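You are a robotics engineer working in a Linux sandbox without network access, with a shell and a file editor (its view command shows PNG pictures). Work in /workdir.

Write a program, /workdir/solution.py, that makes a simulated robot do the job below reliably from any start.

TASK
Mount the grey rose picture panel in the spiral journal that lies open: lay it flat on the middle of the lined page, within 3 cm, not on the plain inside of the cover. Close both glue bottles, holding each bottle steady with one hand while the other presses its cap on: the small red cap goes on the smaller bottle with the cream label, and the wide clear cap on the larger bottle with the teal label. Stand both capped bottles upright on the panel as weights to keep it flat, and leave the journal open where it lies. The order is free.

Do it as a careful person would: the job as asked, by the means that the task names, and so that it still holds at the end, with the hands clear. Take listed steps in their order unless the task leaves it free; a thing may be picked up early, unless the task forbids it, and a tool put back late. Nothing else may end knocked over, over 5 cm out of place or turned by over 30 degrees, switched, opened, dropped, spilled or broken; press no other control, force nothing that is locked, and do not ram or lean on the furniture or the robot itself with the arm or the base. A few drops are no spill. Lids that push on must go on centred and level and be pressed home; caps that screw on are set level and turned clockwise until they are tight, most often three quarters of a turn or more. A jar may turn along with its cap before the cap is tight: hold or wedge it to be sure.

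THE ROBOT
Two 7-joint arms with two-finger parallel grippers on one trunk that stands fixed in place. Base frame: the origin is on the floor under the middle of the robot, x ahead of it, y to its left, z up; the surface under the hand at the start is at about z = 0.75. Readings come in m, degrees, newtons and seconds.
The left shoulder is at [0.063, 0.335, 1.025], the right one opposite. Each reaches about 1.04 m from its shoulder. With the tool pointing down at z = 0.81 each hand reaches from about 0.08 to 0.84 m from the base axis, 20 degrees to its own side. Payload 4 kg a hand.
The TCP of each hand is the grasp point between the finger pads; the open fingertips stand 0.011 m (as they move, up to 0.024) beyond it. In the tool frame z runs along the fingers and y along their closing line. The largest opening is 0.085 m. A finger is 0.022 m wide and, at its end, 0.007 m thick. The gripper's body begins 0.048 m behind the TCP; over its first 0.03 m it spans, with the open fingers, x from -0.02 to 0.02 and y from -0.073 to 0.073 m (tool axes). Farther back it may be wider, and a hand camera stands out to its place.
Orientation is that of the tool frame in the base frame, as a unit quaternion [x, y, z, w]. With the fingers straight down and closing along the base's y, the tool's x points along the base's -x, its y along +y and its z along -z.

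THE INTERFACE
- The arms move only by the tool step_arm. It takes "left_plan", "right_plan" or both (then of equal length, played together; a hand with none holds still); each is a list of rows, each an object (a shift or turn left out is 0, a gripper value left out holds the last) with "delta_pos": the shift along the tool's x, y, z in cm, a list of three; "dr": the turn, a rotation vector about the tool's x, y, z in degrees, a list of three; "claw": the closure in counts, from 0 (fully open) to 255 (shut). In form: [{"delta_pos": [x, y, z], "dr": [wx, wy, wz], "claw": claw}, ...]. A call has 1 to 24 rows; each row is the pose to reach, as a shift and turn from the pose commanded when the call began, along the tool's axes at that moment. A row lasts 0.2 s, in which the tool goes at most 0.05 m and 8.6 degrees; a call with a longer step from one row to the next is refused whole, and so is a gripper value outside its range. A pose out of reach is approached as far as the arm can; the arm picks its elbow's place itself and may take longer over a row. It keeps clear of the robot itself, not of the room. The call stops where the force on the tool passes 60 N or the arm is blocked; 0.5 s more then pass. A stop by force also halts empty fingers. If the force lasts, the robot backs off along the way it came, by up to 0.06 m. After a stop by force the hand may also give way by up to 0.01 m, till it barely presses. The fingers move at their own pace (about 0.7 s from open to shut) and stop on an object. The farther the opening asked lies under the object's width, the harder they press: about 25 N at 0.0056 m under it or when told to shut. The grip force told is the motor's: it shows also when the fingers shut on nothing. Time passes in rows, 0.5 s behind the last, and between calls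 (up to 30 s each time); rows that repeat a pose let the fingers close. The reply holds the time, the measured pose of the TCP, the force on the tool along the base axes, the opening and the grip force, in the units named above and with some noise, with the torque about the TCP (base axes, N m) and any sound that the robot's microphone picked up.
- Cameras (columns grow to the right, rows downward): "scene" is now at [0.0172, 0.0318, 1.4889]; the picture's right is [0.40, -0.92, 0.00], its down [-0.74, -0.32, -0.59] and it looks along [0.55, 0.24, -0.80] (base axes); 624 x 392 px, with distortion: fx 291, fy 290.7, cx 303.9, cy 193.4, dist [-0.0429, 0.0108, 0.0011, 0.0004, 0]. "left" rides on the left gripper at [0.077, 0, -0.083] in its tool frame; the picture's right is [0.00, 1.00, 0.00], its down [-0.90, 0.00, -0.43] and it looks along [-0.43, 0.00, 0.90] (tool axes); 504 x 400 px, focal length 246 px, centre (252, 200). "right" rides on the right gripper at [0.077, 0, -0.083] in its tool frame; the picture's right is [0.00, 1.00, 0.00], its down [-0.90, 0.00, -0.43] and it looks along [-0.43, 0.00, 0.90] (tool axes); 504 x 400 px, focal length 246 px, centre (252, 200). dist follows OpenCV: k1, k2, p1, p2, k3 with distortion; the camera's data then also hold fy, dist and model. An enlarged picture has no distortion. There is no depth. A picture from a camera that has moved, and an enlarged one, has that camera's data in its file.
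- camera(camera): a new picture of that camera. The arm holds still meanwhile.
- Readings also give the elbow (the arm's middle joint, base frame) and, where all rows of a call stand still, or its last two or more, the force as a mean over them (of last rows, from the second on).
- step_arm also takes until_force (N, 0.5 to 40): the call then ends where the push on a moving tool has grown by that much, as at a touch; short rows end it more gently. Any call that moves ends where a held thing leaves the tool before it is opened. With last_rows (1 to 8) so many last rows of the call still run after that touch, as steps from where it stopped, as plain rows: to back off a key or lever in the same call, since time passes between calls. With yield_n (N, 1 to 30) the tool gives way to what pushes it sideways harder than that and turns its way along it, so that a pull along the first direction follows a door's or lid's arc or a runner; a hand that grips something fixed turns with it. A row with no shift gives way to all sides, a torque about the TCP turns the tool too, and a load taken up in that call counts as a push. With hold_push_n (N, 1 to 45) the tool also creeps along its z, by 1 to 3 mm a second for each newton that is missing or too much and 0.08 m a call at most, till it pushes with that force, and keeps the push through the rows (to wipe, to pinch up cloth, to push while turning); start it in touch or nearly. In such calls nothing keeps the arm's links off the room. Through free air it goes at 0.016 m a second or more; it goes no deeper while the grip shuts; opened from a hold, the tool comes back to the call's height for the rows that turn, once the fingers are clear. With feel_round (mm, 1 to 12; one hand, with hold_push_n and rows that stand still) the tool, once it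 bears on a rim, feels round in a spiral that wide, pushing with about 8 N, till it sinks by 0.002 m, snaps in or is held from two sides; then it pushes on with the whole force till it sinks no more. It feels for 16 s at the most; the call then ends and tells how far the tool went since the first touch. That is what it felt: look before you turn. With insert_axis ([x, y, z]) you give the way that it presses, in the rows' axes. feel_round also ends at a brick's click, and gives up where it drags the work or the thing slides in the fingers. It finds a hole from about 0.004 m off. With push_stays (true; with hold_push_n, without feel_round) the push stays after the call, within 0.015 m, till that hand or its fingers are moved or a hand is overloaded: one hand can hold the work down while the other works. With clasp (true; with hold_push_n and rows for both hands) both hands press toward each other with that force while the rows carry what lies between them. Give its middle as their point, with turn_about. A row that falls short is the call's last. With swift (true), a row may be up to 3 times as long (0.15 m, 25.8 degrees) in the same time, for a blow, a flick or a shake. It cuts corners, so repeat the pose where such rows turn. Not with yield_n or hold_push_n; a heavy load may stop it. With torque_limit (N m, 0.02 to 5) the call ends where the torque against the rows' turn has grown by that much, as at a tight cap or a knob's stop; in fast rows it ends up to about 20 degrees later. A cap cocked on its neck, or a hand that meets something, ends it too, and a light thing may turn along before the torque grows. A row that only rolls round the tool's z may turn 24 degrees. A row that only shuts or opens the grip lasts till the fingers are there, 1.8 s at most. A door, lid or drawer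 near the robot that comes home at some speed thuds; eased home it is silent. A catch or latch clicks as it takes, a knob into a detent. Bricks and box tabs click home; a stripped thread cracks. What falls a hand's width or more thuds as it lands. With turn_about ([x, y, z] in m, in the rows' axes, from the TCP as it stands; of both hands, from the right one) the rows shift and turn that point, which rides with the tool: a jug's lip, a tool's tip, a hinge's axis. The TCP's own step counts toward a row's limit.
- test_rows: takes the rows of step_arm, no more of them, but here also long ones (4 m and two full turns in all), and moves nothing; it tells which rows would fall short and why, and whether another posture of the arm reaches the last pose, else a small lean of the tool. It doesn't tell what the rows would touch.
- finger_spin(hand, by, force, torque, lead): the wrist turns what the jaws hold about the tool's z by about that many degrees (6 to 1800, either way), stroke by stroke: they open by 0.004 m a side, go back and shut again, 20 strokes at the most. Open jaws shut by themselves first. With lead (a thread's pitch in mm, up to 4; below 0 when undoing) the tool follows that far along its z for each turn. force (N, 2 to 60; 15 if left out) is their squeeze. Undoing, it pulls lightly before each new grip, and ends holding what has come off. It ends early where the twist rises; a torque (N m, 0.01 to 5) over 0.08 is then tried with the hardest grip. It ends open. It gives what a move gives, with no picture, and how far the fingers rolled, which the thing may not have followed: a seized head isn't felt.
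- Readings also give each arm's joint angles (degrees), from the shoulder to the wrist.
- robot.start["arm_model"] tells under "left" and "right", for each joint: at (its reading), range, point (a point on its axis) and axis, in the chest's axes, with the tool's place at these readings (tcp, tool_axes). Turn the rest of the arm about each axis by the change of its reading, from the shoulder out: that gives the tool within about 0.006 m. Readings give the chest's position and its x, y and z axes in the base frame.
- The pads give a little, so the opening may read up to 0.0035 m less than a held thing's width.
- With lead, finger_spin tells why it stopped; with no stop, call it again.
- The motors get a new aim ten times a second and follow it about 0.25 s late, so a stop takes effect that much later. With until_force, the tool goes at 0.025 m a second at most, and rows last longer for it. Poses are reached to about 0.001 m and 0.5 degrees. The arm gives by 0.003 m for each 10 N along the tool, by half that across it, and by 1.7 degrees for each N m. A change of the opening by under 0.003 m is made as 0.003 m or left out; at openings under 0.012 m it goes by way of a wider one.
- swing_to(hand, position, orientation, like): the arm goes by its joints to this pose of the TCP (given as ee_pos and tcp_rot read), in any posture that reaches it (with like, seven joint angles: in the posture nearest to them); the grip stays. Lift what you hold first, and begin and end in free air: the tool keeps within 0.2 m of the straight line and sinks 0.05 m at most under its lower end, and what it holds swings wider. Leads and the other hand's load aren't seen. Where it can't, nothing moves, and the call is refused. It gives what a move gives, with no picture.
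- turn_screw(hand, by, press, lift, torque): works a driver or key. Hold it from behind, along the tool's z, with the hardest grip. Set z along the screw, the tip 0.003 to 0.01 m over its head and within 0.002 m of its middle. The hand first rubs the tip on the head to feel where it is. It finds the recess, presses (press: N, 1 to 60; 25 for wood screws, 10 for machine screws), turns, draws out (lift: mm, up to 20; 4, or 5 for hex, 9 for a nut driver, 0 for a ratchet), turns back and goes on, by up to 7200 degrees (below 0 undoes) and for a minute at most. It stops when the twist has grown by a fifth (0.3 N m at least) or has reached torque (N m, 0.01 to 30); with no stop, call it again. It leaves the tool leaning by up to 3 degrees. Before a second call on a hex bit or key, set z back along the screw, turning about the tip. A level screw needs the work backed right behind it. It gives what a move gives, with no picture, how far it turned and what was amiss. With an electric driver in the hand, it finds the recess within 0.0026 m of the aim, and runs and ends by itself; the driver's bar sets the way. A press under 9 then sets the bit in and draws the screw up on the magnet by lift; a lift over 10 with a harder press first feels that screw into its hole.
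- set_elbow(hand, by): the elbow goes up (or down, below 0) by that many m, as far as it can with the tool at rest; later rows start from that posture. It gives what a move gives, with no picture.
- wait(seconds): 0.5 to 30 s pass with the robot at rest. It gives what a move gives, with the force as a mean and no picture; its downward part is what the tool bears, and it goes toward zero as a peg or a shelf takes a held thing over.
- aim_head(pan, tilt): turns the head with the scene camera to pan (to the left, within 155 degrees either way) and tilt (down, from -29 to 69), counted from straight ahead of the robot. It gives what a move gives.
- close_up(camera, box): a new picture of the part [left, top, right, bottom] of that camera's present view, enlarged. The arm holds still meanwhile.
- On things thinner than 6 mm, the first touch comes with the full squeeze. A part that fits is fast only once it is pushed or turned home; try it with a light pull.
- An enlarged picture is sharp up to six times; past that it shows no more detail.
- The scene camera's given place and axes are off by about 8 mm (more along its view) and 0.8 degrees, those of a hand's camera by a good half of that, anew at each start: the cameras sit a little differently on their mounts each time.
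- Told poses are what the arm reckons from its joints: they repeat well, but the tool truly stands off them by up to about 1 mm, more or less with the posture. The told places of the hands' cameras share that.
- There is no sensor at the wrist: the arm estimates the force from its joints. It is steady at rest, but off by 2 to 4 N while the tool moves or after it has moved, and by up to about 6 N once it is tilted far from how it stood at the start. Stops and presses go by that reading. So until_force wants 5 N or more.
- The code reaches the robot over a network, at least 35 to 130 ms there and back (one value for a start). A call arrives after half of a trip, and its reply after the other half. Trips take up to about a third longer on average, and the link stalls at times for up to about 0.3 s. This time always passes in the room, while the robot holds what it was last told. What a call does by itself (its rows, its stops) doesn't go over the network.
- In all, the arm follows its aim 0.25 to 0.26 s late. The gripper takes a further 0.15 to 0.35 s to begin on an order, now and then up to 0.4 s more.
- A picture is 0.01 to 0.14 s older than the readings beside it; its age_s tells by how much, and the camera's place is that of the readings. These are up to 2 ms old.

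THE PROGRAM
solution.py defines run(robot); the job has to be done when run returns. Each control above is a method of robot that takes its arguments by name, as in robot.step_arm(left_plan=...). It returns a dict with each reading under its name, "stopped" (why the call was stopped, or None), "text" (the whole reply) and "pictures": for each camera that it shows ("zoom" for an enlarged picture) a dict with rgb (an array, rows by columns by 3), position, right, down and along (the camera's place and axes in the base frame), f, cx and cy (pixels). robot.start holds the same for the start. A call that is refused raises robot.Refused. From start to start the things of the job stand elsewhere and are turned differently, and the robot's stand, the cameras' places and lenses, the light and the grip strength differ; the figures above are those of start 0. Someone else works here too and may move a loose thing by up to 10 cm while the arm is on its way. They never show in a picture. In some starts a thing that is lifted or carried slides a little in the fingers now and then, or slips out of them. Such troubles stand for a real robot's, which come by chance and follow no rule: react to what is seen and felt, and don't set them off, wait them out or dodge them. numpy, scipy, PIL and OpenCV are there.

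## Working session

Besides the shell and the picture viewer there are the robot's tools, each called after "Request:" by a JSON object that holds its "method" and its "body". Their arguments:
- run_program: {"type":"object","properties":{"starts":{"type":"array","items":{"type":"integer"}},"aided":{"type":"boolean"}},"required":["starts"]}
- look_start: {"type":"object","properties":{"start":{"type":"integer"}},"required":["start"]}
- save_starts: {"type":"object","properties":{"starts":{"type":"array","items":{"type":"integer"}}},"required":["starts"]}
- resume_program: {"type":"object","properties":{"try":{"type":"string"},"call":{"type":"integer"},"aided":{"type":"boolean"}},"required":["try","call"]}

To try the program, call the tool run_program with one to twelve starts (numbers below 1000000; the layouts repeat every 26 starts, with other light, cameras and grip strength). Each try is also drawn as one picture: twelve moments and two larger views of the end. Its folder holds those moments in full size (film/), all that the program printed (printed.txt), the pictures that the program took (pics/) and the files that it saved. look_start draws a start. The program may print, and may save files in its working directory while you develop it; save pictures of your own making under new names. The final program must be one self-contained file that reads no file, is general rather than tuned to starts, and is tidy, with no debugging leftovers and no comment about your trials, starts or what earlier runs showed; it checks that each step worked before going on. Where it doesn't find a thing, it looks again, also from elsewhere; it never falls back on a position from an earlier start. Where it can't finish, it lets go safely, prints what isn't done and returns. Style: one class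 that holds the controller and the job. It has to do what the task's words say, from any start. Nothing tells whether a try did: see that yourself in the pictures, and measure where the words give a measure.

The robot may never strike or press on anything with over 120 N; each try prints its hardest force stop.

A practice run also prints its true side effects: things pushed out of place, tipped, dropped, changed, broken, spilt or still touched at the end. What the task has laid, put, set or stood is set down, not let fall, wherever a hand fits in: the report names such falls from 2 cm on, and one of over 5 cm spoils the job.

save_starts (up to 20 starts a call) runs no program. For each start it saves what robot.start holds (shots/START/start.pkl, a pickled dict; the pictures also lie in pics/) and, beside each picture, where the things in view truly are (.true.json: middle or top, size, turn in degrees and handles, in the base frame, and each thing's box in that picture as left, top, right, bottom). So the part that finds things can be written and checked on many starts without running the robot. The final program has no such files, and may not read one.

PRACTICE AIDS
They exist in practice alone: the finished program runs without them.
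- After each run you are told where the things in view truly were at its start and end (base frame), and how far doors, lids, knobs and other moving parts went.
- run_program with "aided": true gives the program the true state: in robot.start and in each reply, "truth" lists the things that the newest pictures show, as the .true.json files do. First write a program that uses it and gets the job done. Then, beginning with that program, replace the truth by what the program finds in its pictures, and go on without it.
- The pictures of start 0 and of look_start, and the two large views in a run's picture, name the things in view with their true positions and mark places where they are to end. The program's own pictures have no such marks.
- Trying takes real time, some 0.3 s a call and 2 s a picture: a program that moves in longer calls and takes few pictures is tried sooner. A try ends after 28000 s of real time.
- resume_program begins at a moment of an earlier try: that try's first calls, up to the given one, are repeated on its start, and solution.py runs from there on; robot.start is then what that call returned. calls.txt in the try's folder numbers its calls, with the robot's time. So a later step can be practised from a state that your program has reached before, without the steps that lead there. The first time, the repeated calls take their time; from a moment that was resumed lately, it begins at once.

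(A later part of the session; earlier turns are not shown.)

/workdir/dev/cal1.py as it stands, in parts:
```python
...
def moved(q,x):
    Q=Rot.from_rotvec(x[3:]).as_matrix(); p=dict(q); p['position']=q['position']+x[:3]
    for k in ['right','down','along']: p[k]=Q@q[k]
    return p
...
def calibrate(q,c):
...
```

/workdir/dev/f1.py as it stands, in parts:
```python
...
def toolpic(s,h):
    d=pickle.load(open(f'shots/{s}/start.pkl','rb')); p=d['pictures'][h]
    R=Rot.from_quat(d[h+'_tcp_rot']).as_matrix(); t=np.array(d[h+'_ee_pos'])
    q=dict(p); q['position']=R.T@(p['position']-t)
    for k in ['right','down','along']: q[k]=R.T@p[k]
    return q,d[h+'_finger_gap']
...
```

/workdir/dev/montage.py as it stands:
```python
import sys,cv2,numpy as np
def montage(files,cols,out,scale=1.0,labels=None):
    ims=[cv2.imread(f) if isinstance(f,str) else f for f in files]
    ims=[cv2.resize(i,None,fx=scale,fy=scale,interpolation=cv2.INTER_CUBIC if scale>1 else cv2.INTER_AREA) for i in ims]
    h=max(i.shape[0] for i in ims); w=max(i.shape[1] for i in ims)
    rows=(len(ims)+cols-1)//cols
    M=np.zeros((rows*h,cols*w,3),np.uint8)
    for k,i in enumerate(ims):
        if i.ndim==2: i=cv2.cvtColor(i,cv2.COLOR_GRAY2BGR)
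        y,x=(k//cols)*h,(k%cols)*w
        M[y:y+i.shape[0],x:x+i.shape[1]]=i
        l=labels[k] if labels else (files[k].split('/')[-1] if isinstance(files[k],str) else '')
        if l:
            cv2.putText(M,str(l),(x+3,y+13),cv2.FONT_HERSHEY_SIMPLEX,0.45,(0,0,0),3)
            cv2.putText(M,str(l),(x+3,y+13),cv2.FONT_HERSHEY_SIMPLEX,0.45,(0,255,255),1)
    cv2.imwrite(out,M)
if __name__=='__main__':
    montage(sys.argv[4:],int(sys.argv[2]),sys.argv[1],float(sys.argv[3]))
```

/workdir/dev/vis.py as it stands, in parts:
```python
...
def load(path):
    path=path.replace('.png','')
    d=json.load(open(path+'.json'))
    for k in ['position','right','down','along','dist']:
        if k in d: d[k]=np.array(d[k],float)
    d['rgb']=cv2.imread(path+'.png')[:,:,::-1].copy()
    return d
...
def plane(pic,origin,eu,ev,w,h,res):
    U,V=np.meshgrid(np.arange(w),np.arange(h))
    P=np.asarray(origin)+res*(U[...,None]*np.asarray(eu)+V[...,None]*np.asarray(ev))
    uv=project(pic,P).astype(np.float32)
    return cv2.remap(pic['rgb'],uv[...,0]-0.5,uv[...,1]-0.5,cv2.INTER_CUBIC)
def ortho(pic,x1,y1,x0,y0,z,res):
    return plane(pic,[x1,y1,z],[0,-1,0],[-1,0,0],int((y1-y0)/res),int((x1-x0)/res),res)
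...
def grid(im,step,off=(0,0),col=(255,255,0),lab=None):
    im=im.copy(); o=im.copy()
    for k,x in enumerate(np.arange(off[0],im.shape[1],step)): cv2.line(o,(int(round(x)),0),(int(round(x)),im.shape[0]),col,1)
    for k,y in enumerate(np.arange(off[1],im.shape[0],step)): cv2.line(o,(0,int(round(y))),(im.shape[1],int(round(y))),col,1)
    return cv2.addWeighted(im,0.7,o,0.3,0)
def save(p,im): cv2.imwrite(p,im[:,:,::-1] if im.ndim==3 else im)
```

```bash
cd /workdir; ls runs; cat runs/009*/printed.txt | cut -c1-1200
```

```text
003_start0
004_start0
005_start0
006_start0
007_start0
008_start0
009_start0
009_start1
009_start10
009_start11
009_start2
009_start3
009_start4
009_start5
009_start6
009_start7
009_start8
009_start9
both left [0.3794 0.2209 1.1008] err [-0.6  0.9  0.8] 0.26  F [-0.3, 3.4, 1.6] gap 0.0853 0.1 q [  93   17   97   95  -17   87 -175] t 2.0
both right [ 0.3792 -0.2197  1.1   ] err [-0.8  0.3  0. ] 0.2  F [0.1, -0.2, 0.2] gap 0.0853 0.0 q [-14   5 -36  92   3  83 158] t 2.0
both left [0.5908 0.2191 1.0983] err [ 0.8 -0.9 -1.7] 0.76  F [-1.4, 1.3, 1.3] gap 0.0853 0.0 q [  52   38   79   70  -41   89 -162] t 3.9
both right [ 0.591  -0.2195  1.1002] err [1.  0.5 0.2] 0.17  F [-0.3, -1.0, -0.9] gap 0.0853 0.1 q [ -6  27 -33  67  19  79 155] t 3.9
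{'stopped': None, 'text': 'every row is in reach', 'every row is in reach': '', 'truth': [{'name': 'rose picture panel', 'centre': [0.479, -0.063, 0.751], 'size': [0.106, 0.14, 0.001], 'yaw': -90.0, 'tilt': 0, 'foot_top_z': [0.75, 0.751]}, {'name': 'first chipboard page of the brown journal', 'centre': [0.41, 0.302, 0.765], 'handles': [[0.395, 0.231, 0.765]], 'moves': 'turns', 'axis': [-0.98, 0.21, 0.0], 'pivot': [0.426, 0.375, 0.759], 'now': -0.0, 'shut_open': [0.0, 180.0]}, {'name': 'paper glue bottle', 'centre': [0.842, 0.072, 0.806], 'size': [0.034, 0.034, 0.113], 'yaw': -89.0, 'tilt': 0, 'foot_top_z': [0.75, 0.863]}, {'name': 'tacky glue bottle', 'centre': [0.653, 0.118, 0.815], 'size': [0.042, 0.042, 0.131], 'yaw': -111.0, 'tilt': 0, 'foot_top_z': [0.75, 0.881]}, {'name': 'clear glue cap', 'centre': [0.52, 0.15, 0.767], 'size': [0.029, 0.031, 0.034], 'yaw': -90.0, 'tilt': 0, 'foot_top_z': [0.75, 0.784]}, {'name': 'pencil', 'centre': [0.575, -0.27, 0.754], 'size': [0.172, 0.008, 0.008], 'yaw': -87.0, 'tilt': 0, 'foot_top_z': [0.75, 0.758]}, {'name': 'lamp shade', 'centre': [0.942, 0.135, 1.064], 'moves': 'turns', 'axis': [0.0, -1.0, 0.0], 'pivot': [0.98, 0.154, 1.126], 'now': 
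{'stopped': None, 'text': 'left hand would fall short: row 1, 2 (row 1: joint 6, 7 at its end (1 is at the shoulder); short by 0.002 m and 60.0 degrees; another posture of the arm reaches the last pose)', 'left hand would fall short': 'row 1, 2 (row 1: joint 6, 7 at its end (1 is at the shoulder); short by 0.002 m and 60.0 degrees; another posture of the arm reaches the last pose)', 'truth': [{'name': 'rose picture panel', 'centre': [0.479, -0.063, 0.751], 'size': [0.106, 0.14, 0.001], 'yaw': -90.0, 'tilt': 0, 'foot_top_z': [0.75, 0.751]}, {'name': 'first chipboard page of the brown journal', 'centre': [0.41, 0.302, 0.765], 'handles': [[0.395, 0.231, 0.765]], 'moves': 'turns', 'axis': [-0.98, 0.21, 0.0], 'pivot': [0.426, 0.375, 0.759], 'now': -0.0, 'shut_open': [0.0, 180.0]}, {'name': 'paper glue bottle', 'centre': [0.842, 0.072, 0.806], 'size': [0.034, 0.034, 0.113], 'yaw': -89.0, 'tilt': 0, 'foot_top_z': [0.75, 0.863]}, {'name': 'tacky glue bottle', 'centre': [0.653, 0.118, 0.815], 'size': [0.042, 0.042, 0.131], 'yaw': -111.0, 'tilt': 0, 'foot_top_z': [0.75, 0.881]}, {'name': 'clear glue cap', 'centre': [0.52, 0.15, 0.767], 'size': [0.029, 0.031, 0.034], 'yaw': -90.0, 'tilt': 0, 
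{'stopped': None, 'text': 'right hand would fall short: row 2 (row 2: joint 4 at its end (1 is at the shoulder); short by 0.36 m and 0.0 degrees; no clear posture reaches the last pose from here)', 'right hand would fall short': 'row 2 (row 2: joint 4 at its end (1 is at the shoulder); short by 0.36 m and 0.0 degrees; no clear posture reaches the last pose from here)', 'truth': [{'name': 'rose picture panel', 'centre': [0.479, -0.063, 0.751], 'size': [0.106, 0.14, 0.001], 'yaw': -90.0, 'tilt': 0, 'foot_top_z': [0.75, 0.751]}, {'name': 'first chipboard page of the brown journal', 'centre': [0.41, 0.302, 0.765], 'handles': [[0.395, 0.231, 0.765]], 'moves': 'turns', 'axis': [-0.98, 0.21, 0.0], 'pivot': [0.426, 0.375, 0.759], 'now': -0.0, 'shut_open': [0.0, 180.0]}, {'name': 'paper glue bottle', 'centre': [0.842, 0.072, 0.806], 'size': [0.034, 0.034, 0.113], 'yaw': -89.0, 'tilt': 0, 'foot_top_z': [0.75, 0.863]}, {'name': 'tacky glue bottle', 'centre': [0.653, 0.118, 0.815], 'size': [0.042, 0.042, 0.131], 'yaw': -111.0, 'tilt': 0, 'foot_top_z': [0.75, 0.881]}, {'name': 'clear glue cap', 'centre': [0.52, 0.15, 0.767], 'size': [0.029, 0.031, 0.034], 'yaw': -90.0, 'tilt': 0, 'foot_top_z': 
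both left [0.3798 0.2203 1.0998] err [-0.2  0.3 -0.2] 0.11  F [0.6, -0.3, -1.8] gap 0.0851 0.1 q [  0   4 -20  92   2  84 160] t 1.6
both right [ 0.3798 -0.2195  1.1004] err [-0.2  0.5  0.4] 0.11  F [0.5, 0.8, 0.1] gap 0.0851 0.0 q [-43  15 -78  91  15  86 144] t 1.6
both left [0.5901 0.2196 1.1003] err [ 0.1 -0.4  0.3] 0.34  F [-0.5, -1.0, 1.2] gap 0.0851 0.0 q [  2  24 -18  68  12  78 160] t 3.9
both right [ 0.5901 -0.2203  1.0991] err [ 0.1 -0.3 -0.9] 0.21  F [-0.7, -0.2, 1.7] gap 0.0851 0.1 q [-18  34 -62  67  37  85 143] t 3.9
{'stopped': None, 'text': 'left hand would fall short: row 1, 2 (row 1: joint 6, 7 at its end (1 is at the shoulder); short by 0.001 m and 38.0 degrees; another posture of the arm reaches the last pose)', 'left hand would fall short': 'row 1, 2 (row 1: joint 6, 7 at its end (1 is at the shoulder); short by 0.001 m and 38.0 degrees; another posture of the arm reaches the last pose)', 'truth': [{'name': 'rose picture panel', 'centre': [0.413, -0.356, 0.751], 'size': [0.106, 0.14, 0.001], 'yaw': -90.0, 'tilt': 0, 'foot_top_z': [0.75, 0.751]}, {'name': 'first chipboard page of the brown journal', 'centre': [0.41, 0.252, 0.765], 'handles': [[0.395, 0.181, 0.765]], 'moves': 'turns', 'axis': [-0.98, 0.21, 0.0], 'pivot': [0.426, 0.325, 0.759], 'now': -0.0, 'shut_open': [0.0, 180.0]}, {'name': 'paper glue bottle', 'centre': [0.471, -0.006, 0.806], 'size': [0.034, 0.034, 0.113], 'yaw': 94.0, 'tilt': 0, 'foot_top_z': [0.75, 0.863]}, {'name': 'tacky glue bottle', 'centre': [0.786, -0.007, 0.815], 'size': [0.042, 0.042, 0.131], 'yaw': 12.0, 'tilt': 0, 'foot_top_z': [0.75, 0.881]}, {'name': 'bone folder', 'centre': [0.595, -0.133, 0.752], 'size': [0.17, 0.022, 0.005], 'yaw': 82.0, 'tilt': 0, 'fo
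{'stopped': None, 'text': 'every row is in reach', 'every row is in reach': '', 'truth': [{'name': 'rose picture panel', 'centre': [0.413, -0.356, 0.751], 'size': [0.106, 0.14, 0.001], 'yaw': -90.0, 'tilt': 0, 'foot_top_z': [0.75, 0.751]}, {'name': 'first chipboard page of the brown journal', 'centre': [0.41, 0.252, 0.765], 'handles': [[0.395, 0.181, 0.765]], 'moves': 'turns', 'axis': [-0.98, 0.21, 0.0], 'pivot': [0.426, 0.325, 0.759], 'now': -0.0, 'shut_open': [0.0, 180.0]}, {'name': 'paper glue bottle', 'centre': [0.471, -0.006, 0.806], 'size': [0.034, 0.034, 0.113], 'yaw': 94.0, 'tilt': 0, 'foot_top_z': [0.75, 0.863]}, {'name': 'tacky glue bottle', 'centre': [0.786, -0.007, 0.815], 'size': [0.042, 0.042, 0.131], 'yaw': 12.0, 'tilt': 0, 'foot_top_z': [0.75, 0.881]}, {'name': 'bone folder', 'centre': [0.595, -0.133, 0.752], 'size': [0.17, 0.022, 0.005], 'yaw': 82.0, 'tilt': 0, 'foot_top_z': [0.75, 0.755]}, {'name': 'pencil', 'centre': [0.575, -0.32, 0.754], 'size': [0.172, 0.008, 0.008], 'yaw': -87.0, 'tilt': 0, 'foot_top_z': [0.75, 0.758]}, {'name': 'clear glue cap', 'centre': [0.52, 0.1, 0.767], 'size': [0.029, 0.031, 0.034], 'yaw': -90.0, 'tilt': 0, 'foot_top_z': [0.75, 0.784]}
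{'stopped': None, 'text': 'right hand would fall short: row 2 (row 2: joint 4 at its end (1 is at the shoulder); short by 0.36 m and 0.0 degrees; no clear posture reaches the last pose from here)', 'right hand would fall short': 'row 2 (row 2: joint 4 at its end (1 is at the shoulder); short by 0.36 m and 0.0 degrees; no clear posture reaches the last pose from here)', 'truth': [{'name': 'rose picture panel', 'centre': [0.413, -0.356, 0.751], 'size': [0.106, 0.14, 0.001], 'yaw': -90.0, 'tilt': 0, 'foot_top_z': [0.75, 0.751]}, {'name': 'first chipboard page of the brown journal', 'centre': [0.41, 0.252, 0.765], 'handles': [[0.395, 0.181, 0.765]], 'moves': 'turns', 'axis': [-0.98, 0.21, 0.0], 'pivot': [0.426, 0.325, 0.759], 'now': -0.0, 'shut_open': [0.0, 180.0]}, {'name': 'paper glue bottle', 'centre': [0.471, -0.006, 0.806], 'size': [0.034, 0.034, 0.113], 'yaw': 94.0, 'tilt': 0, 'foot_top_z': [0.75, 0.863]}, {'name': 'tacky glue bottle', 'centre': [0.786, -0.007, 0.815], 'size': [0.042, 0.042, 0.131], 'yaw': 12.0, 'tilt': 0, 'foot_top_z': [0.75, 0.881]}, {'name': 'bone folder', 'centre': [0.595, -0.133, 0.752], 'size': [0.17, 0.022, 0.005], 'yaw': 82.0, 'tilt': 0, 'foot_top_z': [0.
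both left [0.3795 0.2196 1.0999] err [-0.5 -0.4 -0.1] 0.11  F [0.3, -0.5, 1.0] gap 0.0851 0.1 q [-15   6 -38  92   3  84 157] t 1.6
both right [ 0.3797 -0.2199  1.0996] err [-0.3  0.1 -0.4] 0.16  F [0.7, -1.4, -0.5] gap 0.0851 0.0 q [-44  17 -81  92  17  86 142] t 1.6
both left [0.5911 0.2199 1.0996] err [ 1.1 -0.1 -0.4] 0.66  F [0.4, 1.2, 0.0] gap 0.0851 0.0 q [ -6  27 -34  67  20  80 155] t 3.4
both right [ 0.5907 -0.2194  1.0996] err [ 0.7  0.6 -0.4] 0.62  F [1.2, -0.7, 0.4] gap 0.0851 0.0 q [-19  35 -64  67  38  86 143] t 3.4
{'stopped': None, 'text': 'left hand would fall short: row 1, 2 (row 1: joint 6, 7 at its end (1 is at the shoulder); short by 0.001 m and 38.0 degrees; another posture of the arm reaches the last pose)', 'left hand would fall short': 'row 1, 2 (row 1: joint 6, 7 at its end (1 is at the shoulder); short by 0.001 m and 38.0 degrees; another posture of the arm reaches the last pose)', 'truth': [{'name': 'rose picture panel', 'centre': [0.443, -0.105, 0.751], 'size': [0.106, 0.14, 0.001], 'yaw': -90.0, 'tilt': 0, 'foot_top_z': [0.75, 0.751]}, {'name': 'first chipboard page of the brown journal', 'centre': [0.36, 0.202, 0.765], 'handles': [[0.345, 0.131, 0.765]], 'moves': 'turns', 'axis': [-0.98, 0.21, 0.0], 'pivot': [0.376, 0.275, 0.759], 'now': -0.0, 'shut_open': [0.0, 180.0]}, {'name': 'paper glue bottle', 'centre': [0.626, -0.04, 0.806], 'size': [0.034, 0.034, 0.113], 'yaw': -53.0, 'tilt': 0, 'foot_top_z': [0.75, 0.863]}, {'name': 'tacky glue bottle', 'centre': [0.797, 0.03, 0.815], 'size': [0.042, 0.042, 0.131], 'yaw': 16.0, 'tilt': 0, 'foot_top_z': [0.75, 0.881]}, {'name': 'ivory paper rosebud', 'centre': [0.656, 0.224, 0.757], 'size': [0.02, 0.019, 0.01], 'yaw': -12.0, 'tilt': 0
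{'stopped': None, 'text': 'every row is in reach', 'every row is in reach': '', 'truth': [{'name': 'rose picture panel', 'centre': [0.443, -0.105, 0.751], 'size': [0.106, 0.14, 0.001], 'yaw': -90.0, 'tilt': 0, 'foot_top_z': [0.75, 0.751]}, {'name': 'first chipboard page of the brown journal', 'centre': [0.36, 0.202, 0.765], 'handles': [[0.345, 0.131, 0.765]], 'moves': 'turns', 'axis': [-0.98, 0.21, 0.0], 'pivot': [0.376, 0.275, 0.759], 'now': -0.0, 'shut_open': [0.0, 180.0]}, {'name': 'paper glue bottle', 'centre': [0.626, -0.04, 0.806], 'size': [0.034, 0.034, 0.113], 'yaw': -53.0, 'tilt': 0, 'foot_top_z': [0.75, 0.863]}, {'name': 'tacky glue bottle', 'centre': [0.797, 0.03, 0.815], 'size': [0.042, 0.042, 0.131], 'yaw': 16.0, 'tilt': 0, 'foot_top_z': [0.75, 0.881]}, {'name': 'ivory paper rosebud', 'centre': [0.656, 0.224, 0.757], 'size': [0.02, 0.019, 0.01], 'yaw': -12.0, 'tilt': 0, 'foot_top_z': [0.752, 0.762]}, {'name': 'small pale pink paper rose', 'centre': [0.666, 0.199, 0.759], 'size': [0.027, 0.027, 0.014], 'yaw': 89.0, 'tilt': 0, 'foot_top_z': [0.752, 0.766]}, {'name': 'eraser', 'centre': [0.65, -0.185, 0.756], 'size': [0.062, 0.022, 0.012], 'yaw': -70.0, 'tilt': 0, 'foot_t
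{'stopped': None, 'text': 'right hand would fall short: row 2 (row 2: joint 4 at its end (1 is at the shoulder); short by 0.36 m and 0.0 degrees; no clear posture reaches the last pose from here)', 'right hand would fall short': 'row 2 (row 2: joint 4 at its end (1 is at the shoulder); short by 0.36 m and 0.0 degrees; no clear posture reaches the last pose from here)', 'truth': [{'name': 'rose picture panel', 'centre': [0.443, -0.105, 0.751], 'size': [0.106, 0.14, 0.001], 'yaw': -90.0, 'tilt': 0, 'foot_top_z': [0.75, 0.751]}, {'name': 'first chipboard page of the brown journal', 'centre': [0.36, 0.202, 0.765], 'handles': [[0.345, 0.131, 0.765]], 'moves': 'turns', 'axis': [-0.98, 0.21, 0.0], 'pivot': [0.376, 0.275, 0.759], 'now': -0.0, 'shut_open': [0.0, 180.0]}, {'name': 'paper glue bottle', 'centre': [0.626, -0.04, 0.806], 'size': [0.034, 0.034, 0.113], 'yaw': -53.0, 'tilt': 0, 'foot_top_z': [0.75, 0.863]}, {'name': 'tacky glue bottle', 'centre': [0.797, 0.03, 0.815], 'size': [0.042, 0.042, 0.131], 'yaw': 16.0, 'tilt': 0, 'foot_top_z': [0.75, 0.881]}, {'name': 'ivory paper rosebud', 'centre': [0.656, 0.224, 0.757], 'size': [0.02, 0.019, 0.01], 'yaw': -12.0, 'tilt': 0, 'foot_top_z'
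both left [0.3793 0.2204 1.0999] err [-0.7  0.4 -0.1] 0.23  F [1.5, -0.6, -1.1] gap 0.0853 0.0 q [-39  11 -68  92  10  84 150] t 1.3
both right [ 0.3793 -0.2198  1.0994] err [-0.7  0.2 -0.6] 0.38  F [0.9, 0.7, 0.0] gap 0.0853 0.0 q [-45  22 -89  92  23  88 135] t 1.3
both left [0.59   0.2194 1.1003] err [ 0.  -0.6  0.3] 0.55  F [-0.8, 1.3, -2.8] gap 0.0853 0.2 q [-16  32 -56  67  33  84 146] t 3.9
both right [ 0.5906 -0.2196  1.0991] err [ 0.6  0.4 -0.9] 0.24  F [0.8, 2.5, 2.2] gap 0.0853 0.1 q [-20  38 -70  67  43  88 140] t 3.9
{'stopped': None, 'text': 'left hand would fall short: row 1, 2 (row 1: joint 6, 7 at its end (1 is at the shoulder); short by 0.001 m and 38.0 degrees; another posture of the arm reaches the last pose)', 'left hand would fall short': 'row 1, 2 (row 1: joint 6, 7 at its end (1 is at the shoulder); short by 0.001 m and 38.0 degrees; another posture of the arm reaches the last pose)', 'truth': [{'name': 'rose picture panel', 'centre': [0.313, -0.351, 0.751], 'size': [0.106, 0.14, 0.001], 'yaw': -90.0, 'tilt': 0, 'foot_top_z': [0.75, 0.751]}, {'name': 'first chipboard page of the brown journal', 'centre': [0.36, 0.252, 0.765], 'handles': [[0.345, 0.181, 0.765]], 'moves': 'turns', 'axis': [-0.98, 0.21, 0.0], 'pivot': [0.376, 0.325, 0.759], 'now': -0.0, 'shut_open': [0.0, 180.0]}, {'name': 'paper glue bottle', 'centre': [0.387, -0.024, 0.806], 'size': [0.034, 0.034, 0.113], 'yaw': 69.0, 'tilt': 0, 'foot_top_z': [0.75, 0.863]}, {'name': 'tacky glue bottle', 'centre': [0.767, 0.071, 0.815], 'size': [0.042, 0.042, 0.131], 'yaw': -98.0, 'tilt': 0, 'foot_top_z': [0.75, 0.881]}, {'name': 'lamp shade', 'centre': [0.892, 0.085, 1.064], 'moves': 'turns', 'axis': [0.0, -1.0, 0.0], 'pivot': [0.93,
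{'stopped': None, 'text': 'every row is in reach', 'every row is in reach': '', 'truth': [{'name': 'rose picture panel', 'centre': [0.313, -0.351, 0.751], 'size': [0.106, 0.14, 0.001], 'yaw': -90.0, 'tilt': 0, 'foot_top_z': [0.75, 0.751]}, {'name': 'first chipboard page of the brown journal', 'centre': [0.36, 0.252, 0.765], 'handles': [[0.345, 0.181, 0.765]], 'moves': 'turns', 'axis': [-0.98, 0.21, 0.0], 'pivot': [0.376, 0.325, 0.759], 'now': -0.0, 'shut_open': [0.0, 180.0]}, {'name': 'paper glue bottle', 'centre': [0.387, -0.024, 0.806], 'size': [0.034, 0.034, 0.113], 'yaw': 69.0, 'tilt': 0, 'foot_top_z': [0.75, 0.863]}, {'name': 'tacky glue bottle', 'centre': [0.767, 0.071, 0.815], 'size': [0.042, 0.042, 0.131], 'yaw': -98.0, 'tilt': 0, 'foot_top_z': [0.75, 0.881]}, {'name': 'lamp shade', 'centre': [0.892, 0.085, 1.064], 'moves': 'turns', 'axis': [0.0, -1.0, 0.0], 'pivot': [0.93, 0.104, 1.126], 'now': 0.0, 'shut_open': [-35.0, 20.0]}, {'name': 'small pale pink paper rose', 'centre': [0.666, 0.249, 0.759], 'size': [0.027, 0.027, 0.014], 'yaw': 89.0, 'tilt': 0, 'foot_top_z': [0.752, 0.766]}, {'name': 'ivory paper rosebud', 'centre': [0.656, 0.274, 0.757], 'size': [0.02, 0.019, 0.01
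< truncated lines 47-81 >
...t': [0.426, 0.375, 0.759], 'now': -0.0, 'shut_open': [0.0, 180.0]}, {'name': 'paper glue bottle', 'centre': [0.79, -0.012, 0.806], 'size': [0.034, 0.034, 0.113], 'yaw': 32.0, 'tilt': 0, 'foot_top_z': [0.75, 0.863]}, {'name': 'tacky glue bottle', 'centre': [0.809, 0.139, 0.815], 'size': [0.042, 0.042, 0.131], 'yaw': 100.0, 'tilt': 0, 'foot_top_z': [0.75, 0.881]}, {'name': 'pencil', 'centre': [0.575, -0.27, 0.754], 'size': [0.172, 0.008, 0.008], 'yaw': -87.0, 'tilt': 0, 'foot_top_z': [0.75, 0.758]}, {'name': 'clear glue cap', 'centre': [0.52, 0.15, 0.767], 'size': [0.029, 0.031, 0.034], 'yaw': -90.0, 'tilt': 0, 'foot_top_z': [0.75, 0.784]}, {'name': 'lamp shade', 'centre': [0.942, 0.135, 1.064], 'moves': 'turns', 'axis': [0.0, -1.0, 0.0], 'pivot': [0.98, 0.154, 1.126], 'now': 0.
{'stopped': None, 'text': 'right hand would fall short: row 2 (row 2: joint 4 at its end (1 is at the shoulder); short by 0.36 m and 0.0 degrees; no clear posture reaches the last pose from here)', 'right hand would fall short': 'row 2 (row 2: joint 4 at its end (1 is at the shoulder); short by 0.36 m and 0.0 degrees; no clear posture reaches the last pose from here)', 'truth': [{'name': 'rose picture panel', 'centre': [0.449, -0.083, 0.751], 'size': [0.106, 0.14, 0.001], 'yaw': -90.0, 'tilt': 0, 'foot_top_z': [0.75, 0.751]}, {'name': 'first chipboard page of the brown journal', 'centre': [0.41, 0.302, 0.765], 'handles': [[0.395, 0.231, 0.765]], 'moves': 'turns', 'axis': [-0.98, 0.21, 0.0], 'pivot': [0.426, 0.375, 0.759], 'now': -0.0, 'shut_open': [0.0, 180.0]}, {'name': 'paper glue bottle', 'centre': [0.79, -0.012, 0.806], 'size': [0.034, 0.034, 0.113], 'yaw': 32.0, 'tilt': 0, 'foot_top_z': [0.75, 0.863]}, {'name': 'tacky glue bottle', 'centre': [0.809, 0.139, 0.815],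 'size': [0.042, 0.042, 0.131], 'yaw': 100.0, 'tilt': 0, 'foot_top_z': [0.75, 0.881]}, {'name': 'pencil', 'centre': [0.575, -0.27, 0.754], 'size': [0.172, 0.008, 0.008], 'yaw': -87.0, 'tilt': 0, 'foot_top_z': [0.75, 0
both left [0.3796 0.2195 1.1003] err [-0.4 -0.5  0.3] 0.16  F [-0.5, 0.9, 0.7] gap 0.0853 0.0 q [-13   5 -35  92   3  84 158] t 1.6
both right [ 0.3794 -0.2198  1.0997] err [-0.6  0.2 -0.3] 0.16  F [0.2, 1.1, 0.6] gap 0.0853 0.0 q [-17   6 -39  92   4  84 157] t 1.6
both left [0.5906 0.2207 1.1   ] err [0.6 0.7 0. ] 0.39  F [0.9, 0.6, 0.1] gap 0.0853 0.1 q [ -5  26 -31  67  18  79 156] t 3.7
both right [ 0.5912 -0.2202  1.1   ] err [ 1.2 -0.2  0. ] 0.45  F [-0.3, -0.6, 0.7] gap 0.0853 0.0 q [ -7  27 -35  67  21  80 154] t 3.7
{'stopped': None, 'text': 'left hand would fall short: row 1, 2 (row 1: joint 6, 7 at its end (1 is at the shoulder); short by 0.001 m and 38.0 degrees; another posture of the arm reaches the last pose)', 'left hand would fall short': 'row 1, 2 (row 1: joint 6, 7 at its end (1 is at the shoulder); short by 0.001 m and 38.0 degrees; another posture of the arm reaches the last pose)', 'truth': [{'name': 'rose picture panel', 'centre': [0.527, -0.078, 0.751], 'size': [0.106, 0.14, 0.001], 'yaw': -90.0, 'tilt': 0, 'foot_top_z': [0.75, 0.751]}, {'name': 'first chipboard page of the brown journal', 'centre': [0.46, 0.302, 0.765], 'handles': [[0.445, 0.231, 0.765]], 'moves': 'turns', 'axis': [-0.98, 0.21, 0.0], 'pivot': [0.476, 0.375, 0.759], 'now': -0.0, 'shut_open': [0.0, 180.0]}, {'name': 'paper glue bottle', 'centre': [0.906, 0.086, 0.806], 'size': [0.034, 0.034, 0.113], 'yaw': -128.0, 'tilt': 0, 'foot_top_z': [0.75, 0.863]}, {'name': 'tacky glue bottle', 'centre': [0.751, 0.16, 0.815], 'size': [0.042, 0.042, 0.131], 'yaw': -37.0, 'tilt':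 0, 'foot_top_z': [0.75, 0.881]}, {'name': 'clear glue cap', 'centre': [0.57, 0.15, 0.767], 'size': [0.029, 0.031, 0.034], 'yaw': -90.0, 'tilt': 0, '
{'stopped': None, 'text': 'every row is in reach', 'every row is in reach': '', 'truth': [{'name': 'rose picture panel', 'centre': [0.527, -0.078, 0.751], 'size': [0.106, 0.14, 0.001], 'yaw': -90.0, 'tilt': 0, 'foot_top_z': [0.75, 0.751]}, {'name': 'first chipboard page of the brown journal', 'centre': [0.46, 0.302, 0.765], 'handles': [[0.445, 0.231, 0.765]], 'moves': 'turns', 'axis': [-0.98, 0.21, 0.0], 'pivot': [0.476, 0.375, 0.759], 'now': -0.0, 'shut_open': [0.0, 180.0]}, {'name': 'paper glue bottle', 'centre': [0.906, 0.086, 0.806], 'size': [0.034, 0.034, 0.113], 'yaw': -128.0, 'tilt': 0, 'foot_top_z': [0.75, 0.863]}, {'name': 'tacky glue bottle', 'centre': [0.751, 0.16, 0.815], 'size': [0.042, 0.042, 0.131], 'yaw': -37.0, 'tilt': 0, 'foot_top_z': [0.75, 0.881]}, {'name': 'clear glue cap', 'centre': [0.57, 0.15, 0.767], 'size': [0.029, 0.031, 0.034], 'yaw': -90.0, 'tilt': 0, 'foot_top_z': [0.75, 0.784]}, {'name': 'pencil', 'centre': [0.625, -0.27, 0.754], 'size': [0.172, 0.008, 0.008], 'yaw': -87.0, 'tilt': 0, 'foot_top_z': [0.75, 0.758]}, {'name': 'second chipboard page of the brown journal', 'centre': [0.461, 0.302, 0.762], 'handles': [[0.445, 0.231, 0.762]], 'moves': 'turns
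{'stopped': None, 'text': 'right hand would fall short: row 2 (row 2: joint 4 at its end (1 is at the shoulder); short by 0.36 m and 0.0 degrees; no clear posture reaches the last pose from here)', 'right hand would fall short': 'row 2 (row 2: joint 4 at its end (1 is at the shoulder); short by 0.36 m and 0.0 degrees; no clear posture reaches the last pose from here)', 'truth': [{'name': 'rose picture panel', 'centre': [0.527, -0.078, 0.751], 'size': [0.106, 0.14, 0.001], 'yaw': -90.0, 'tilt': 0, 'foot_top_z': [0.75, 0.751]}, {'name': 'first chipboard page of the brown journal', 'centre': [0.46, 0.302, 0.765], 'handles': [[0.445, 0.231, 0.765]], 'moves': 'turns', 'axis': [-0.98, 0.21, 0.0], 'pivot': [0.476, 0.375, 0.759], 'now': -0.0, 'shut_open': [0.0, 180.0]}, {'name': 'paper glue bottle', 'centre': [0.906, 0.086, 0.806], 'size': [0.034, 0.034, 0.113], 'yaw': -128.0, 'tilt': 0, 'foot_top_z': [0.75, 0.863]}, {'name': 'tacky glue bottle', 'centre': [0.751, 0.16, 0.815], 'size': [0.042, 0.042, 0.131], 'yaw': -37.0, 'tilt': 0, 'foot_top_z': [0.75, 0.881]}, {'name': 'clear glue cap', 'centre': [0.57, 0.15, 0.767], 'size': [0.029, 0.031, 0.034], 'yaw': -90.0, 'tilt': 0, 'foot_top_z': [
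both left [0.3799 0.2205 1.0998] err [-0.1  0.5 -0.2] 0.26  F [1.1, -0.6, 0.3] gap 0.0853 0.1 q [-29   8 -54  92   6  84 154] t 1.4
both right [ 0.3794 -0.2202  1.1003] err [-0.6 -0.2  0.3] 0.26  F [0.1, -0.1, 1.7] gap 0.0853 0.0 q [-26   7 -50  92   5  84 155] t 1.4
both left [0.5902 0.219  1.0997] err [ 0.2 -1.  -0.3] 0.44  F [-1.6, -0.7, 0.7] gap 0.0853 0.0 q [-12  30 -47  67  27  82 150] t 4.1
both right [ 0.5895 -0.2193  1.1007] err [-0.5  0.7  0.7] 0.37  F [2.5, -0.7, -1.1] gap 0.0853 0.2 q [-12  29 -44  68  26  80 151] t 4.1
{'stopped': None, 'text': 'left hand would fall short: row 1, 2 (row 1: joint 6, 7 at its end (1 is at the shoulder); short by 0.001 m and 38.0 degrees; another posture of the arm reaches the last pose)', 'left hand would fall short': 'row 1, 2 (row 1: joint 6, 7 at its end (1 is at the shoulder); short by 0.001 m and 38.0 degrees; another posture of the arm reaches the last pose)', 'truth': [{'name': 'rose picture panel', 'centre': [0.365, 0.004, 0.751], 'size': [0.106, 0.14, 0.001], 'yaw': -90.0, 'tilt': 0, 'foot_top_z': [0.75, 0.751]}, {'name': 'first chipboard page of the brown journal', 'centre': [0.41, 0.252, 0.765], 'handles': [[0.395, 0.182, 0.765]], 'moves': 'turns', 'axis': [-0.98, 0.21, 0.0], 'pivot': [0.426, 0.325, 0.759], 'now': -0.0, 'shut_open': [0.0, 180.0]}, {'name': 'paper glue bottle', 'centre': [0.545, -0.227, 0.806], 'size': [0.034, 0.034, 0.113], 'yaw': 0.0, 'tilt': 0, 'foot_top_z': [0.75, 0.863]}, {'name': 'tacky glue bottle', 'centre': [0.654, -0.045, 0.815], 'size': [0.042, 0.042, 0.131], 'yaw': 161.0, 'tilt': 0, 'foot_top_z': [0.75, 0.881]}, {'name': 'bone folder', 'centre': [0.595, -0.133, 0.752], 'size': [0.17, 0.022, 0.005], 'yaw': 82.0, 'tilt': 0, 'foo
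{'stopped': None, 'text': 'every row is in reach', 'every row is in reach': '', 'truth': [{'name': 'rose picture panel', 'centre': [0.365, 0.004, 0.751], 'size': [0.106, 0.14, 0.001], 'yaw': -90.0, 'tilt': 0, 'foot_top_z': [0.75, 0.751]}, {'name': 'first chipboard page of the brown journal', 'centre': [0.41, 0.252, 0.765], 'handles': [[0.395, 0.182, 0.765]], 'moves': 'turns', 'axis': [-0.98, 0.21, 0.0], 'pivot': [0.426, 0.325, 0.759], 'now': -0.0, 'shut_open': [0.0, 180.0]}, {'name': 'paper glue bottle', 'centre': [0.545, -0.227, 0.806], 'size': [0.034, 0.034, 0.113], 'yaw': 0.0, 'tilt': 0, 'foot_top_z': [0.75, 0.863]}, {'name': 'tacky glue bottle', 'centre': [0.654, -0.045, 0.815], 'size': [0.042, 0.042, 0.131], 'yaw': 161.0, 'tilt': 0, 'foot_top_z': [0.75, 0.881]}, {'name': 'bone folder', 'centre': [0.595, -0.133, 0.752], 'size': [0.17, 0.022, 0.005], 'yaw': 82.0, 'tilt': 0, 'foot_top_z': [0.75, 0.755]}, {'name': 'pencil', 'centre': [0.575, -0.32, 0.754], 'size': [0.172, 0.008, 0.008], 'yaw': -87.0, 'tilt': 0, 'foot_top_z': [0.75, 0.758]}, {'name': 'clear glue cap', 'centre': [0.52, 0.1, 0.767], 'size': [0.029, 0.031, 0.034], 'yaw': -90.0, 'tilt': 0, 'foot_top_z': [0.75, 0.784]},
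{'stopped': None, 'text': 'right hand would fall short: row 2 (row 2: joint 4 at its end (1 is at the shoulder); short by 0.36 m and 0.0 degrees; no clear posture reaches the last pose from here)', 'right hand would fall short': 'row 2 (row 2: joint 4 at its end (1 is at the shoulder); short by 0.36 m and 0.0 degrees; no clear posture reaches the last pose from here)', 'truth': [{'name': 'rose picture panel', 'centre': [0.365, 0.004, 0.751], 'size': [0.106, 0.14, 0.001], 'yaw': -90.0, 'tilt': 0, 'foot_top_z': [0.75, 0.751]}, {'name': 'first chipboard page of the brown journal', 'centre': [0.41, 0.252, 0.765], 'handles': [[0.395, 0.182, 0.765]], 'moves': 'turns', 'axis': [-0.98, 0.21, 0.0], 'pivot': [0.426, 0.325, 0.759], 'now': -0.0, 'shut_open': [0.0, 180.0]}, {'name': 'paper glue bottle', 'centre': [0.545, -0.227, 0.806], 'size': [0.034, 0.034, 0.113], 'yaw': 0.0, 'tilt': 0, 'foot_top_z': [0.75, 0.863]}, {'name': 'tacky glue bottle', 'centre': [0.654, -0.045, 0.815], 'size': [0.042, 0.042, 0.131], 'yaw': 161.0, 'tilt': 0, 'foot_top_z': [0.75, 0.881]}, {'name': 'bone folder', 'centre': [0.595, -0.133, 0.752], 'size': [0.17, 0.022, 0.005], 'yaw': 82.0, 'tilt': 0, 'foot_top_z': [0.7
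both left [0.3801 0.22   1.1002] err [0.1 0.  0.2] 0.11  F [-0.3, 0.7, 0.0] gap 0.0853 0.0 q [ -6   5 -27  92   2  84 159] t 2.1
both right [ 0.3807 -0.2206  1.0999] err [ 0.7 -0.6 -0.1] 0.16  F [-0.2, -1.5, -1.1] gap 0.0853 0.1 q [-36  10 -64  92   9  84 151] t 2.1
both left [0.5904 0.2199 1.1004] err [ 0.4 -0.1  0.4] 0.21  F [0.1, 1.1, 0.4] gap 0.0853 0.1 q [ -1  25 -25  68  15  78 158] t 4.7
both right [ 0.5887 -0.2197  1.1002] err [-1.3  0.3  0.2] 0.17  F [0.4, 0.9, -0.1] gap 0.0853 0.0 q [-16  31 -54  68  32  82 147] t 4.7
{'stopped': None, 'text': 'left hand would fall short: row 1, 2 (row 1: joint 6, 7 at its end (1 is at the shoulder); short by 0.001 m and 38.0 degrees; another posture of the arm reaches the last pose)', 'left hand would fall short': 'row 1, 2 (row 1: joint 6, 7 at its end (1 is at the shoulder); short by 0.001 m and 38.0 degrees; another posture of the arm reaches the last pose)', 'truth': [{'name': 'rose picture panel', 'centre': [0.36, -0.246, 0.751], 'size': [0.106, 0.14, 0.001], 'yaw': -90.0, 'tilt': 0, 'foot_top_z': [0.75, 0.751]}, {'name': 'first chipboard page of the brown journal', 'centre': [0.41, 0.202, 0.765], 'handles': [[0.395, 0.131, 0.765]], 'moves': 'turns', 'axis': [-0.98, 0.21, 0.0], 'pivot': [0.426, 0.275, 0.759], 'now': -0.0, 'shut_open': [0.0, 180.0]}, {'name': 'paper glue bottle', 'centre': [0.435, -0.002, 0.806], 'size': [0.034, 0.034, 0.113], 'yaw': -143.0, 'tilt': 0, 'foot_top_z': [0.75, 0.863]}, {'name': 'tacky glue bottle', 'centre': [0.578, -0.018, 0.815], 'size': [0.042, 0.042, 0.131], 'yaw': -130.0, 'tilt': 0, 'foot_top_z': [0.75, 0.881]}, {'name': 'bone folder', 'centre': [0.595, -0.183, 0.752], 'size': [0.17, 0.022, 0.005], 'yaw': 82.0, 'tilt': 0, 
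{'stopped': None, 'text': 'every row is in reach', 'every row is in reach': '', 'truth': [{'name': 'rose picture panel', 'centre': [0.36, -0.246, 0.751], 'size': [0.106, 0.14, 0.001], 'yaw': -90.0, 'tilt': 0, 'foot_top_z': [0.75, 0.751]}, {'name': 'first chipboard page of the brown journal', 'centre': [0.41, 0.202, 0.765], 'handles': [[0.395, 0.131, 0.765]], 'moves': 'turns', 'axis': [-0.98, 0.21, 0.0], 'pivot': [0.426, 0.275, 0.759], 'now': -0.0, 'shut_open': [0.0, 180.0]}, {'name': 'paper glue bottle', 'centre': [0.435, -0.002, 0.806], 'size': [0.034, 0.034, 0.113], 'yaw': -143.0, 'tilt': 0, 'foot_top_z': [0.75, 0.863]}, {'name': 'tacky glue bottle', 'centre': [0.578, -0.018, 0.815], 'size': [0.042, 0.042, 0.131], 'yaw': -130.0, 'tilt': 0, 'foot_top_z': [0.75, 0.881]}, {'name': 'bone folder', 'centre': [0.595, -0.183, 0.752], 'size': [0.17, 0.022, 0.005], 'yaw': 82.0, 'tilt': 0, 'foot_top_z': [0.75, 0.755]}, {'name': 'ivory paper rosebud', 'centre': [0.706, 0.224, 0.757], 'size': [0.02, 0.019, 0.01], 'yaw': -12.0, 'tilt': 0, 'foot_top_z': [0.752, 0.762]}, {'name': 'eraser', 'centre': [0.7, -0.185, 0.756], 'size': [0.062, 0.022, 0.012], 'yaw': -70.0, 'tilt': 0, 'foot_top_z': [0.75
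{'stopped': None, 'text': 'right hand would fall short: row 2 (row 2: joint 4 at its end (1 is at the shoulder); short by 0.359 m and 0.0 degrees; no clear posture reaches the last pose from here)', 'right hand would fall short': 'row 2 (row 2: joint 4 at its end (1 is at the shoulder); short by 0.359 m and 0.0 degrees; no clear posture reaches the last pose from here)', 'truth': [{'name': 'rose picture panel', 'centre': [0.36, -0.246, 0.751], 'size': [0.106, 0.14, 0.001], 'yaw': -90.0, 'tilt': 0, 'foot_top_z': [0.75, 0.751]}, {'name': 'first chipboard page of the brown journal', 'centre': [0.41, 0.202, 0.765], 'handles': [[0.395, 0.131, 0.765]], 'moves': 'turns', 'axis': [-0.98, 0.21, 0.0], 'pivot': [0.426, 0.275, 0.759], 'now': -0.0, 'shut_open': [0.0, 180.0]}, {'name': 'paper glue bottle', 'centre': [0.435, -0.002, 0.806], 'size': [0.034, 0.034, 0.113], 'yaw': -143.0, 'tilt': 0, 'foot_top_z': [0.75, 0.863]}, {'name': 'tacky glue bottle', 'centre': [0.578, -0.018, 0.815], 'size': [0.042, 0.042, 0.131], 'yaw': -130.0, 'tilt': 0, 'foot_top_z': [0.75, 0.881]}, {'name': 'bone folder', 'centre': [0.595, -0.183, 0.752], 'size': [0.17, 0.022, 0.005], 'yaw': 82.0, 'tilt': 0, 'foot_top_z'
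```

```bash
cd /workdir && ls runs/009_start3 runs/009_start3/pics | tr '\n' ' ' && python3 dev/montage.py v/a.png 4 0.9 runs/009_start{3,9,10}/pics/00[1-9]_{left,right}.png
```

```text
runs/009_start3: calls.txt film film.png pics printed.txt solution.py survey.pkl  runs/009_start3/pics: 000_left.json 000_left.png 000_right.json 000_right.png 000_scene.json 000_scene.png 002_left.json 002_left.png 003_right.json 003_right.png 005_left.json 005_left.png 006_right.json 006_right.png 
```

View /workdir/v/a.png

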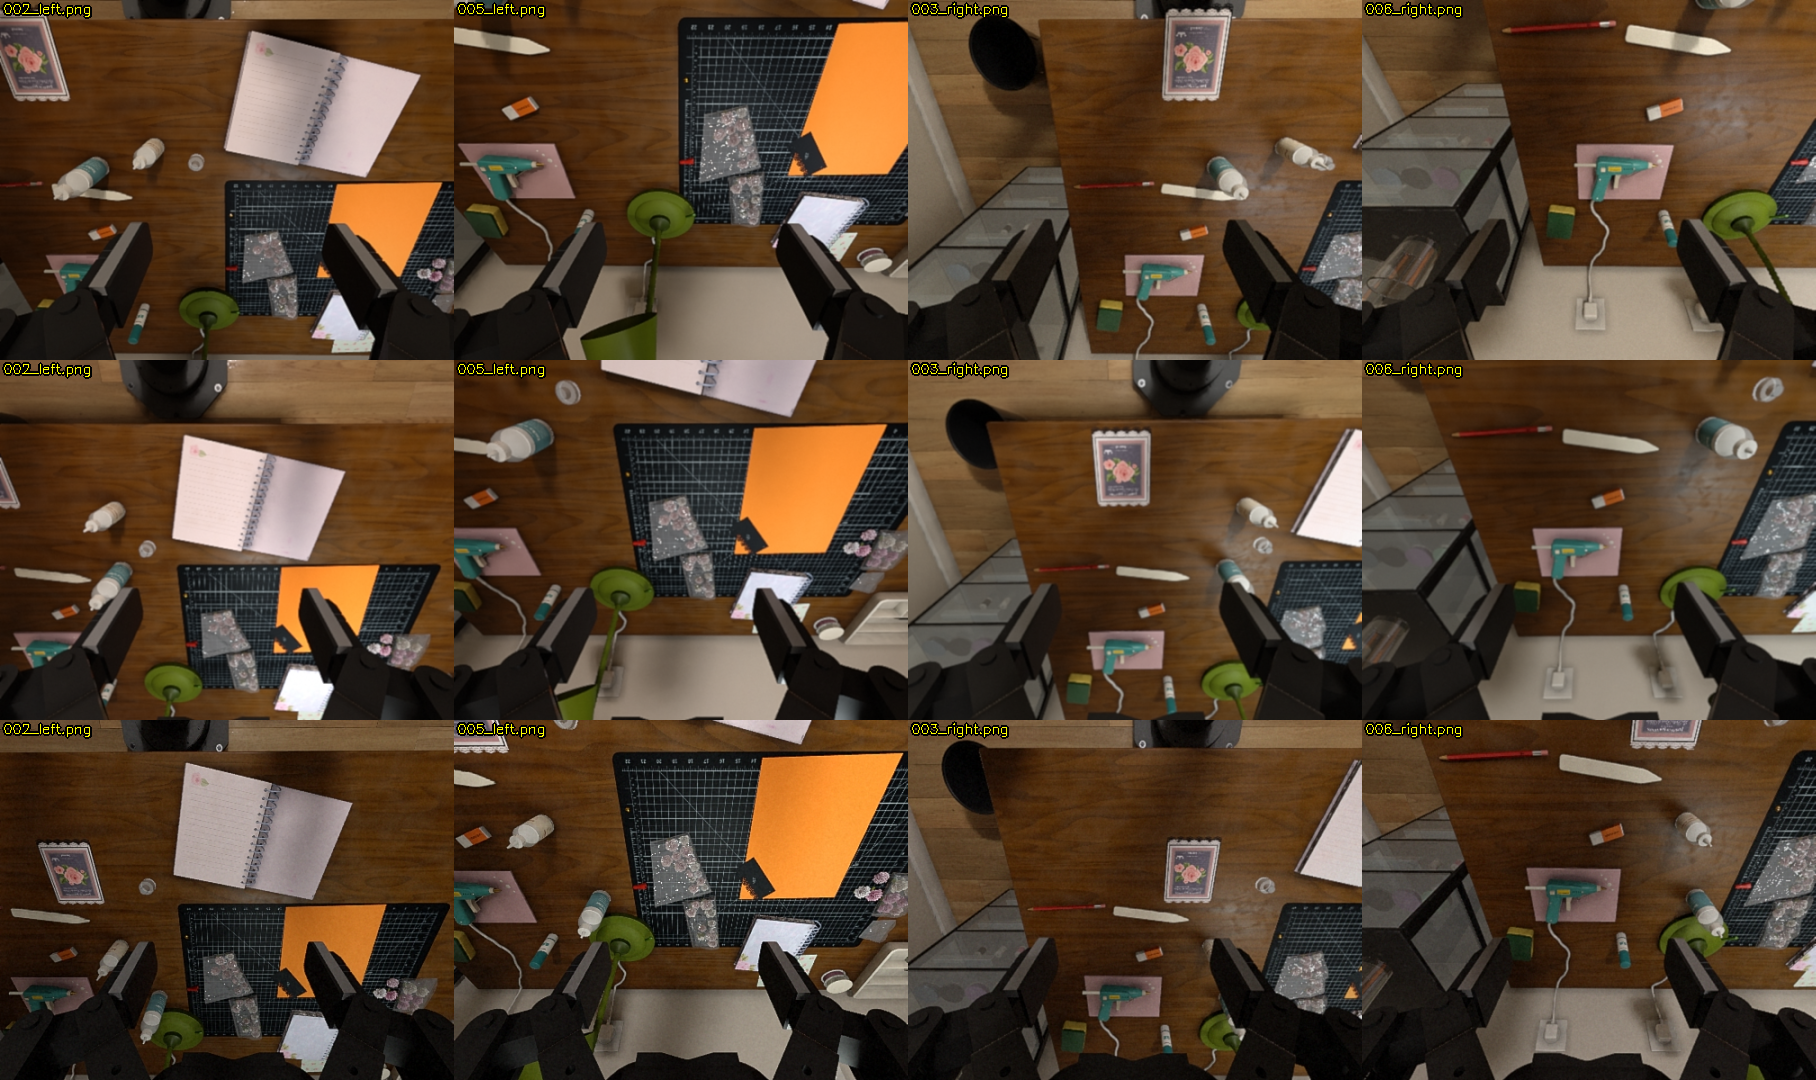

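```bash
cd /workdir && cat > dev/s1.py <<'E'
import sys; sys.path.insert(0,'dev')
from cal3 import *
C=np.array([[0.0444,-0.0268],[0.0443,0.0079],[0.0496,0.0079],[0.0497,-0.0268]])
def fix(p,r,h,x):
    R=Rot.from_quat(r[h+'_tcp_rot']).as_matrix()
    return moved(p,np.r_[R@x[:3],R@x[3:]])
A=[];B=[];D=[]
for s in range(12):
    d=pickle.load(open(f'runs/009_start{s}/survey.pkl','rb')); T=d['truth']
    X={h:calibrate(toolpic(s,h)[0],C)[0] for h in ('left','right')}
    V=[fix(r['pictures'][h],r,h,X[h]) for h,r in d['views']]
    c=np.array(T['rose picture panel']['centre']); A.append(ortho(V[1],c[0]+0.09,c[1]+0.07,c[0]-0.09,c[1]-0.07,0.751,0.0005)[:358,:278])
    j=np.array(T['first chipboard page of the brown journal']['centre']); n=np.array([0.208,0.978,0]); e=np.array([0.978,-0.208,0]); j[2]=0.766
    B.append(plane(V[0],j+0.26*n+0.13*e,-n,-e,720,520,0.0005))
    c=j-[0.41,0.302,0]+[0.812,0.226,0]; D.append(ortho(V[2],c[0]+0.03,c[1]+0.03,c[0]-0.03,c[1]-0.03,0.758,0.0005)[:118,:118])
    for v in V[:2]:
        px=v['rgb'][:200].reshape(-1,3).astype(float); w=px[(px[:,0]>1.3*px[:,1])&(px[:,1]>1.3*px[:,2])&(px[:,0]<170)]
        print(np.median(w,0),end=' ')
    print(np.median(B[-1][100:400,450:600].reshape(-1,3),0))
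M=np.zeros((520+358+118,1440,3),np.uint8)
M[:520,:720]=grid(np.mean(B,0).astype(np.uint8),40,(0,20)); M[:520,720:]=B[9]
M[520:878,:278]=grid(np.mean(A,0).astype(np.uint8),20)
for k in range(4): M[520:878,278*(k+1):278*(k+2)]=grid(A[[0,3,5,9][k]],20)
for k in range(12): M[878:,118*k:118*(k+1)]=grid(D[k],60)
save('v/a.png',M)
m=np.mean(A,0).mean(2)
print('across',np.round(m[100:260,20:90:2].mean(0)).astype(int)); print('across',np.round(m[100:260,259:189:-2].mean(0)).astype(int))
print('far',np.round(m[20:110:2,90:190].mean(1)).astype(int)); print('near',np.round(m[339:249:-2,90:190].mean(1)).astype(int))
E
python3 dev/s1.py
```

```text
Traceback (most recent call last):
  File "/workdir/dev/s1.py", line 11, in <module>
    V=[fix(r['pictures'][h],r,h,X[h]) for h,r in d['views']]
       ~~~^^^^^^^^^^^^^^^^^^^^^^^^^^^
  File "/workdir/dev/s1.py", line 5, in fix
    R=Rot.from_quat(r[h+'_tcp_rot']).as_matrix()
                    ~^^^^^^^^^^^^^^
KeyError: 'left_tcp_rot'
```

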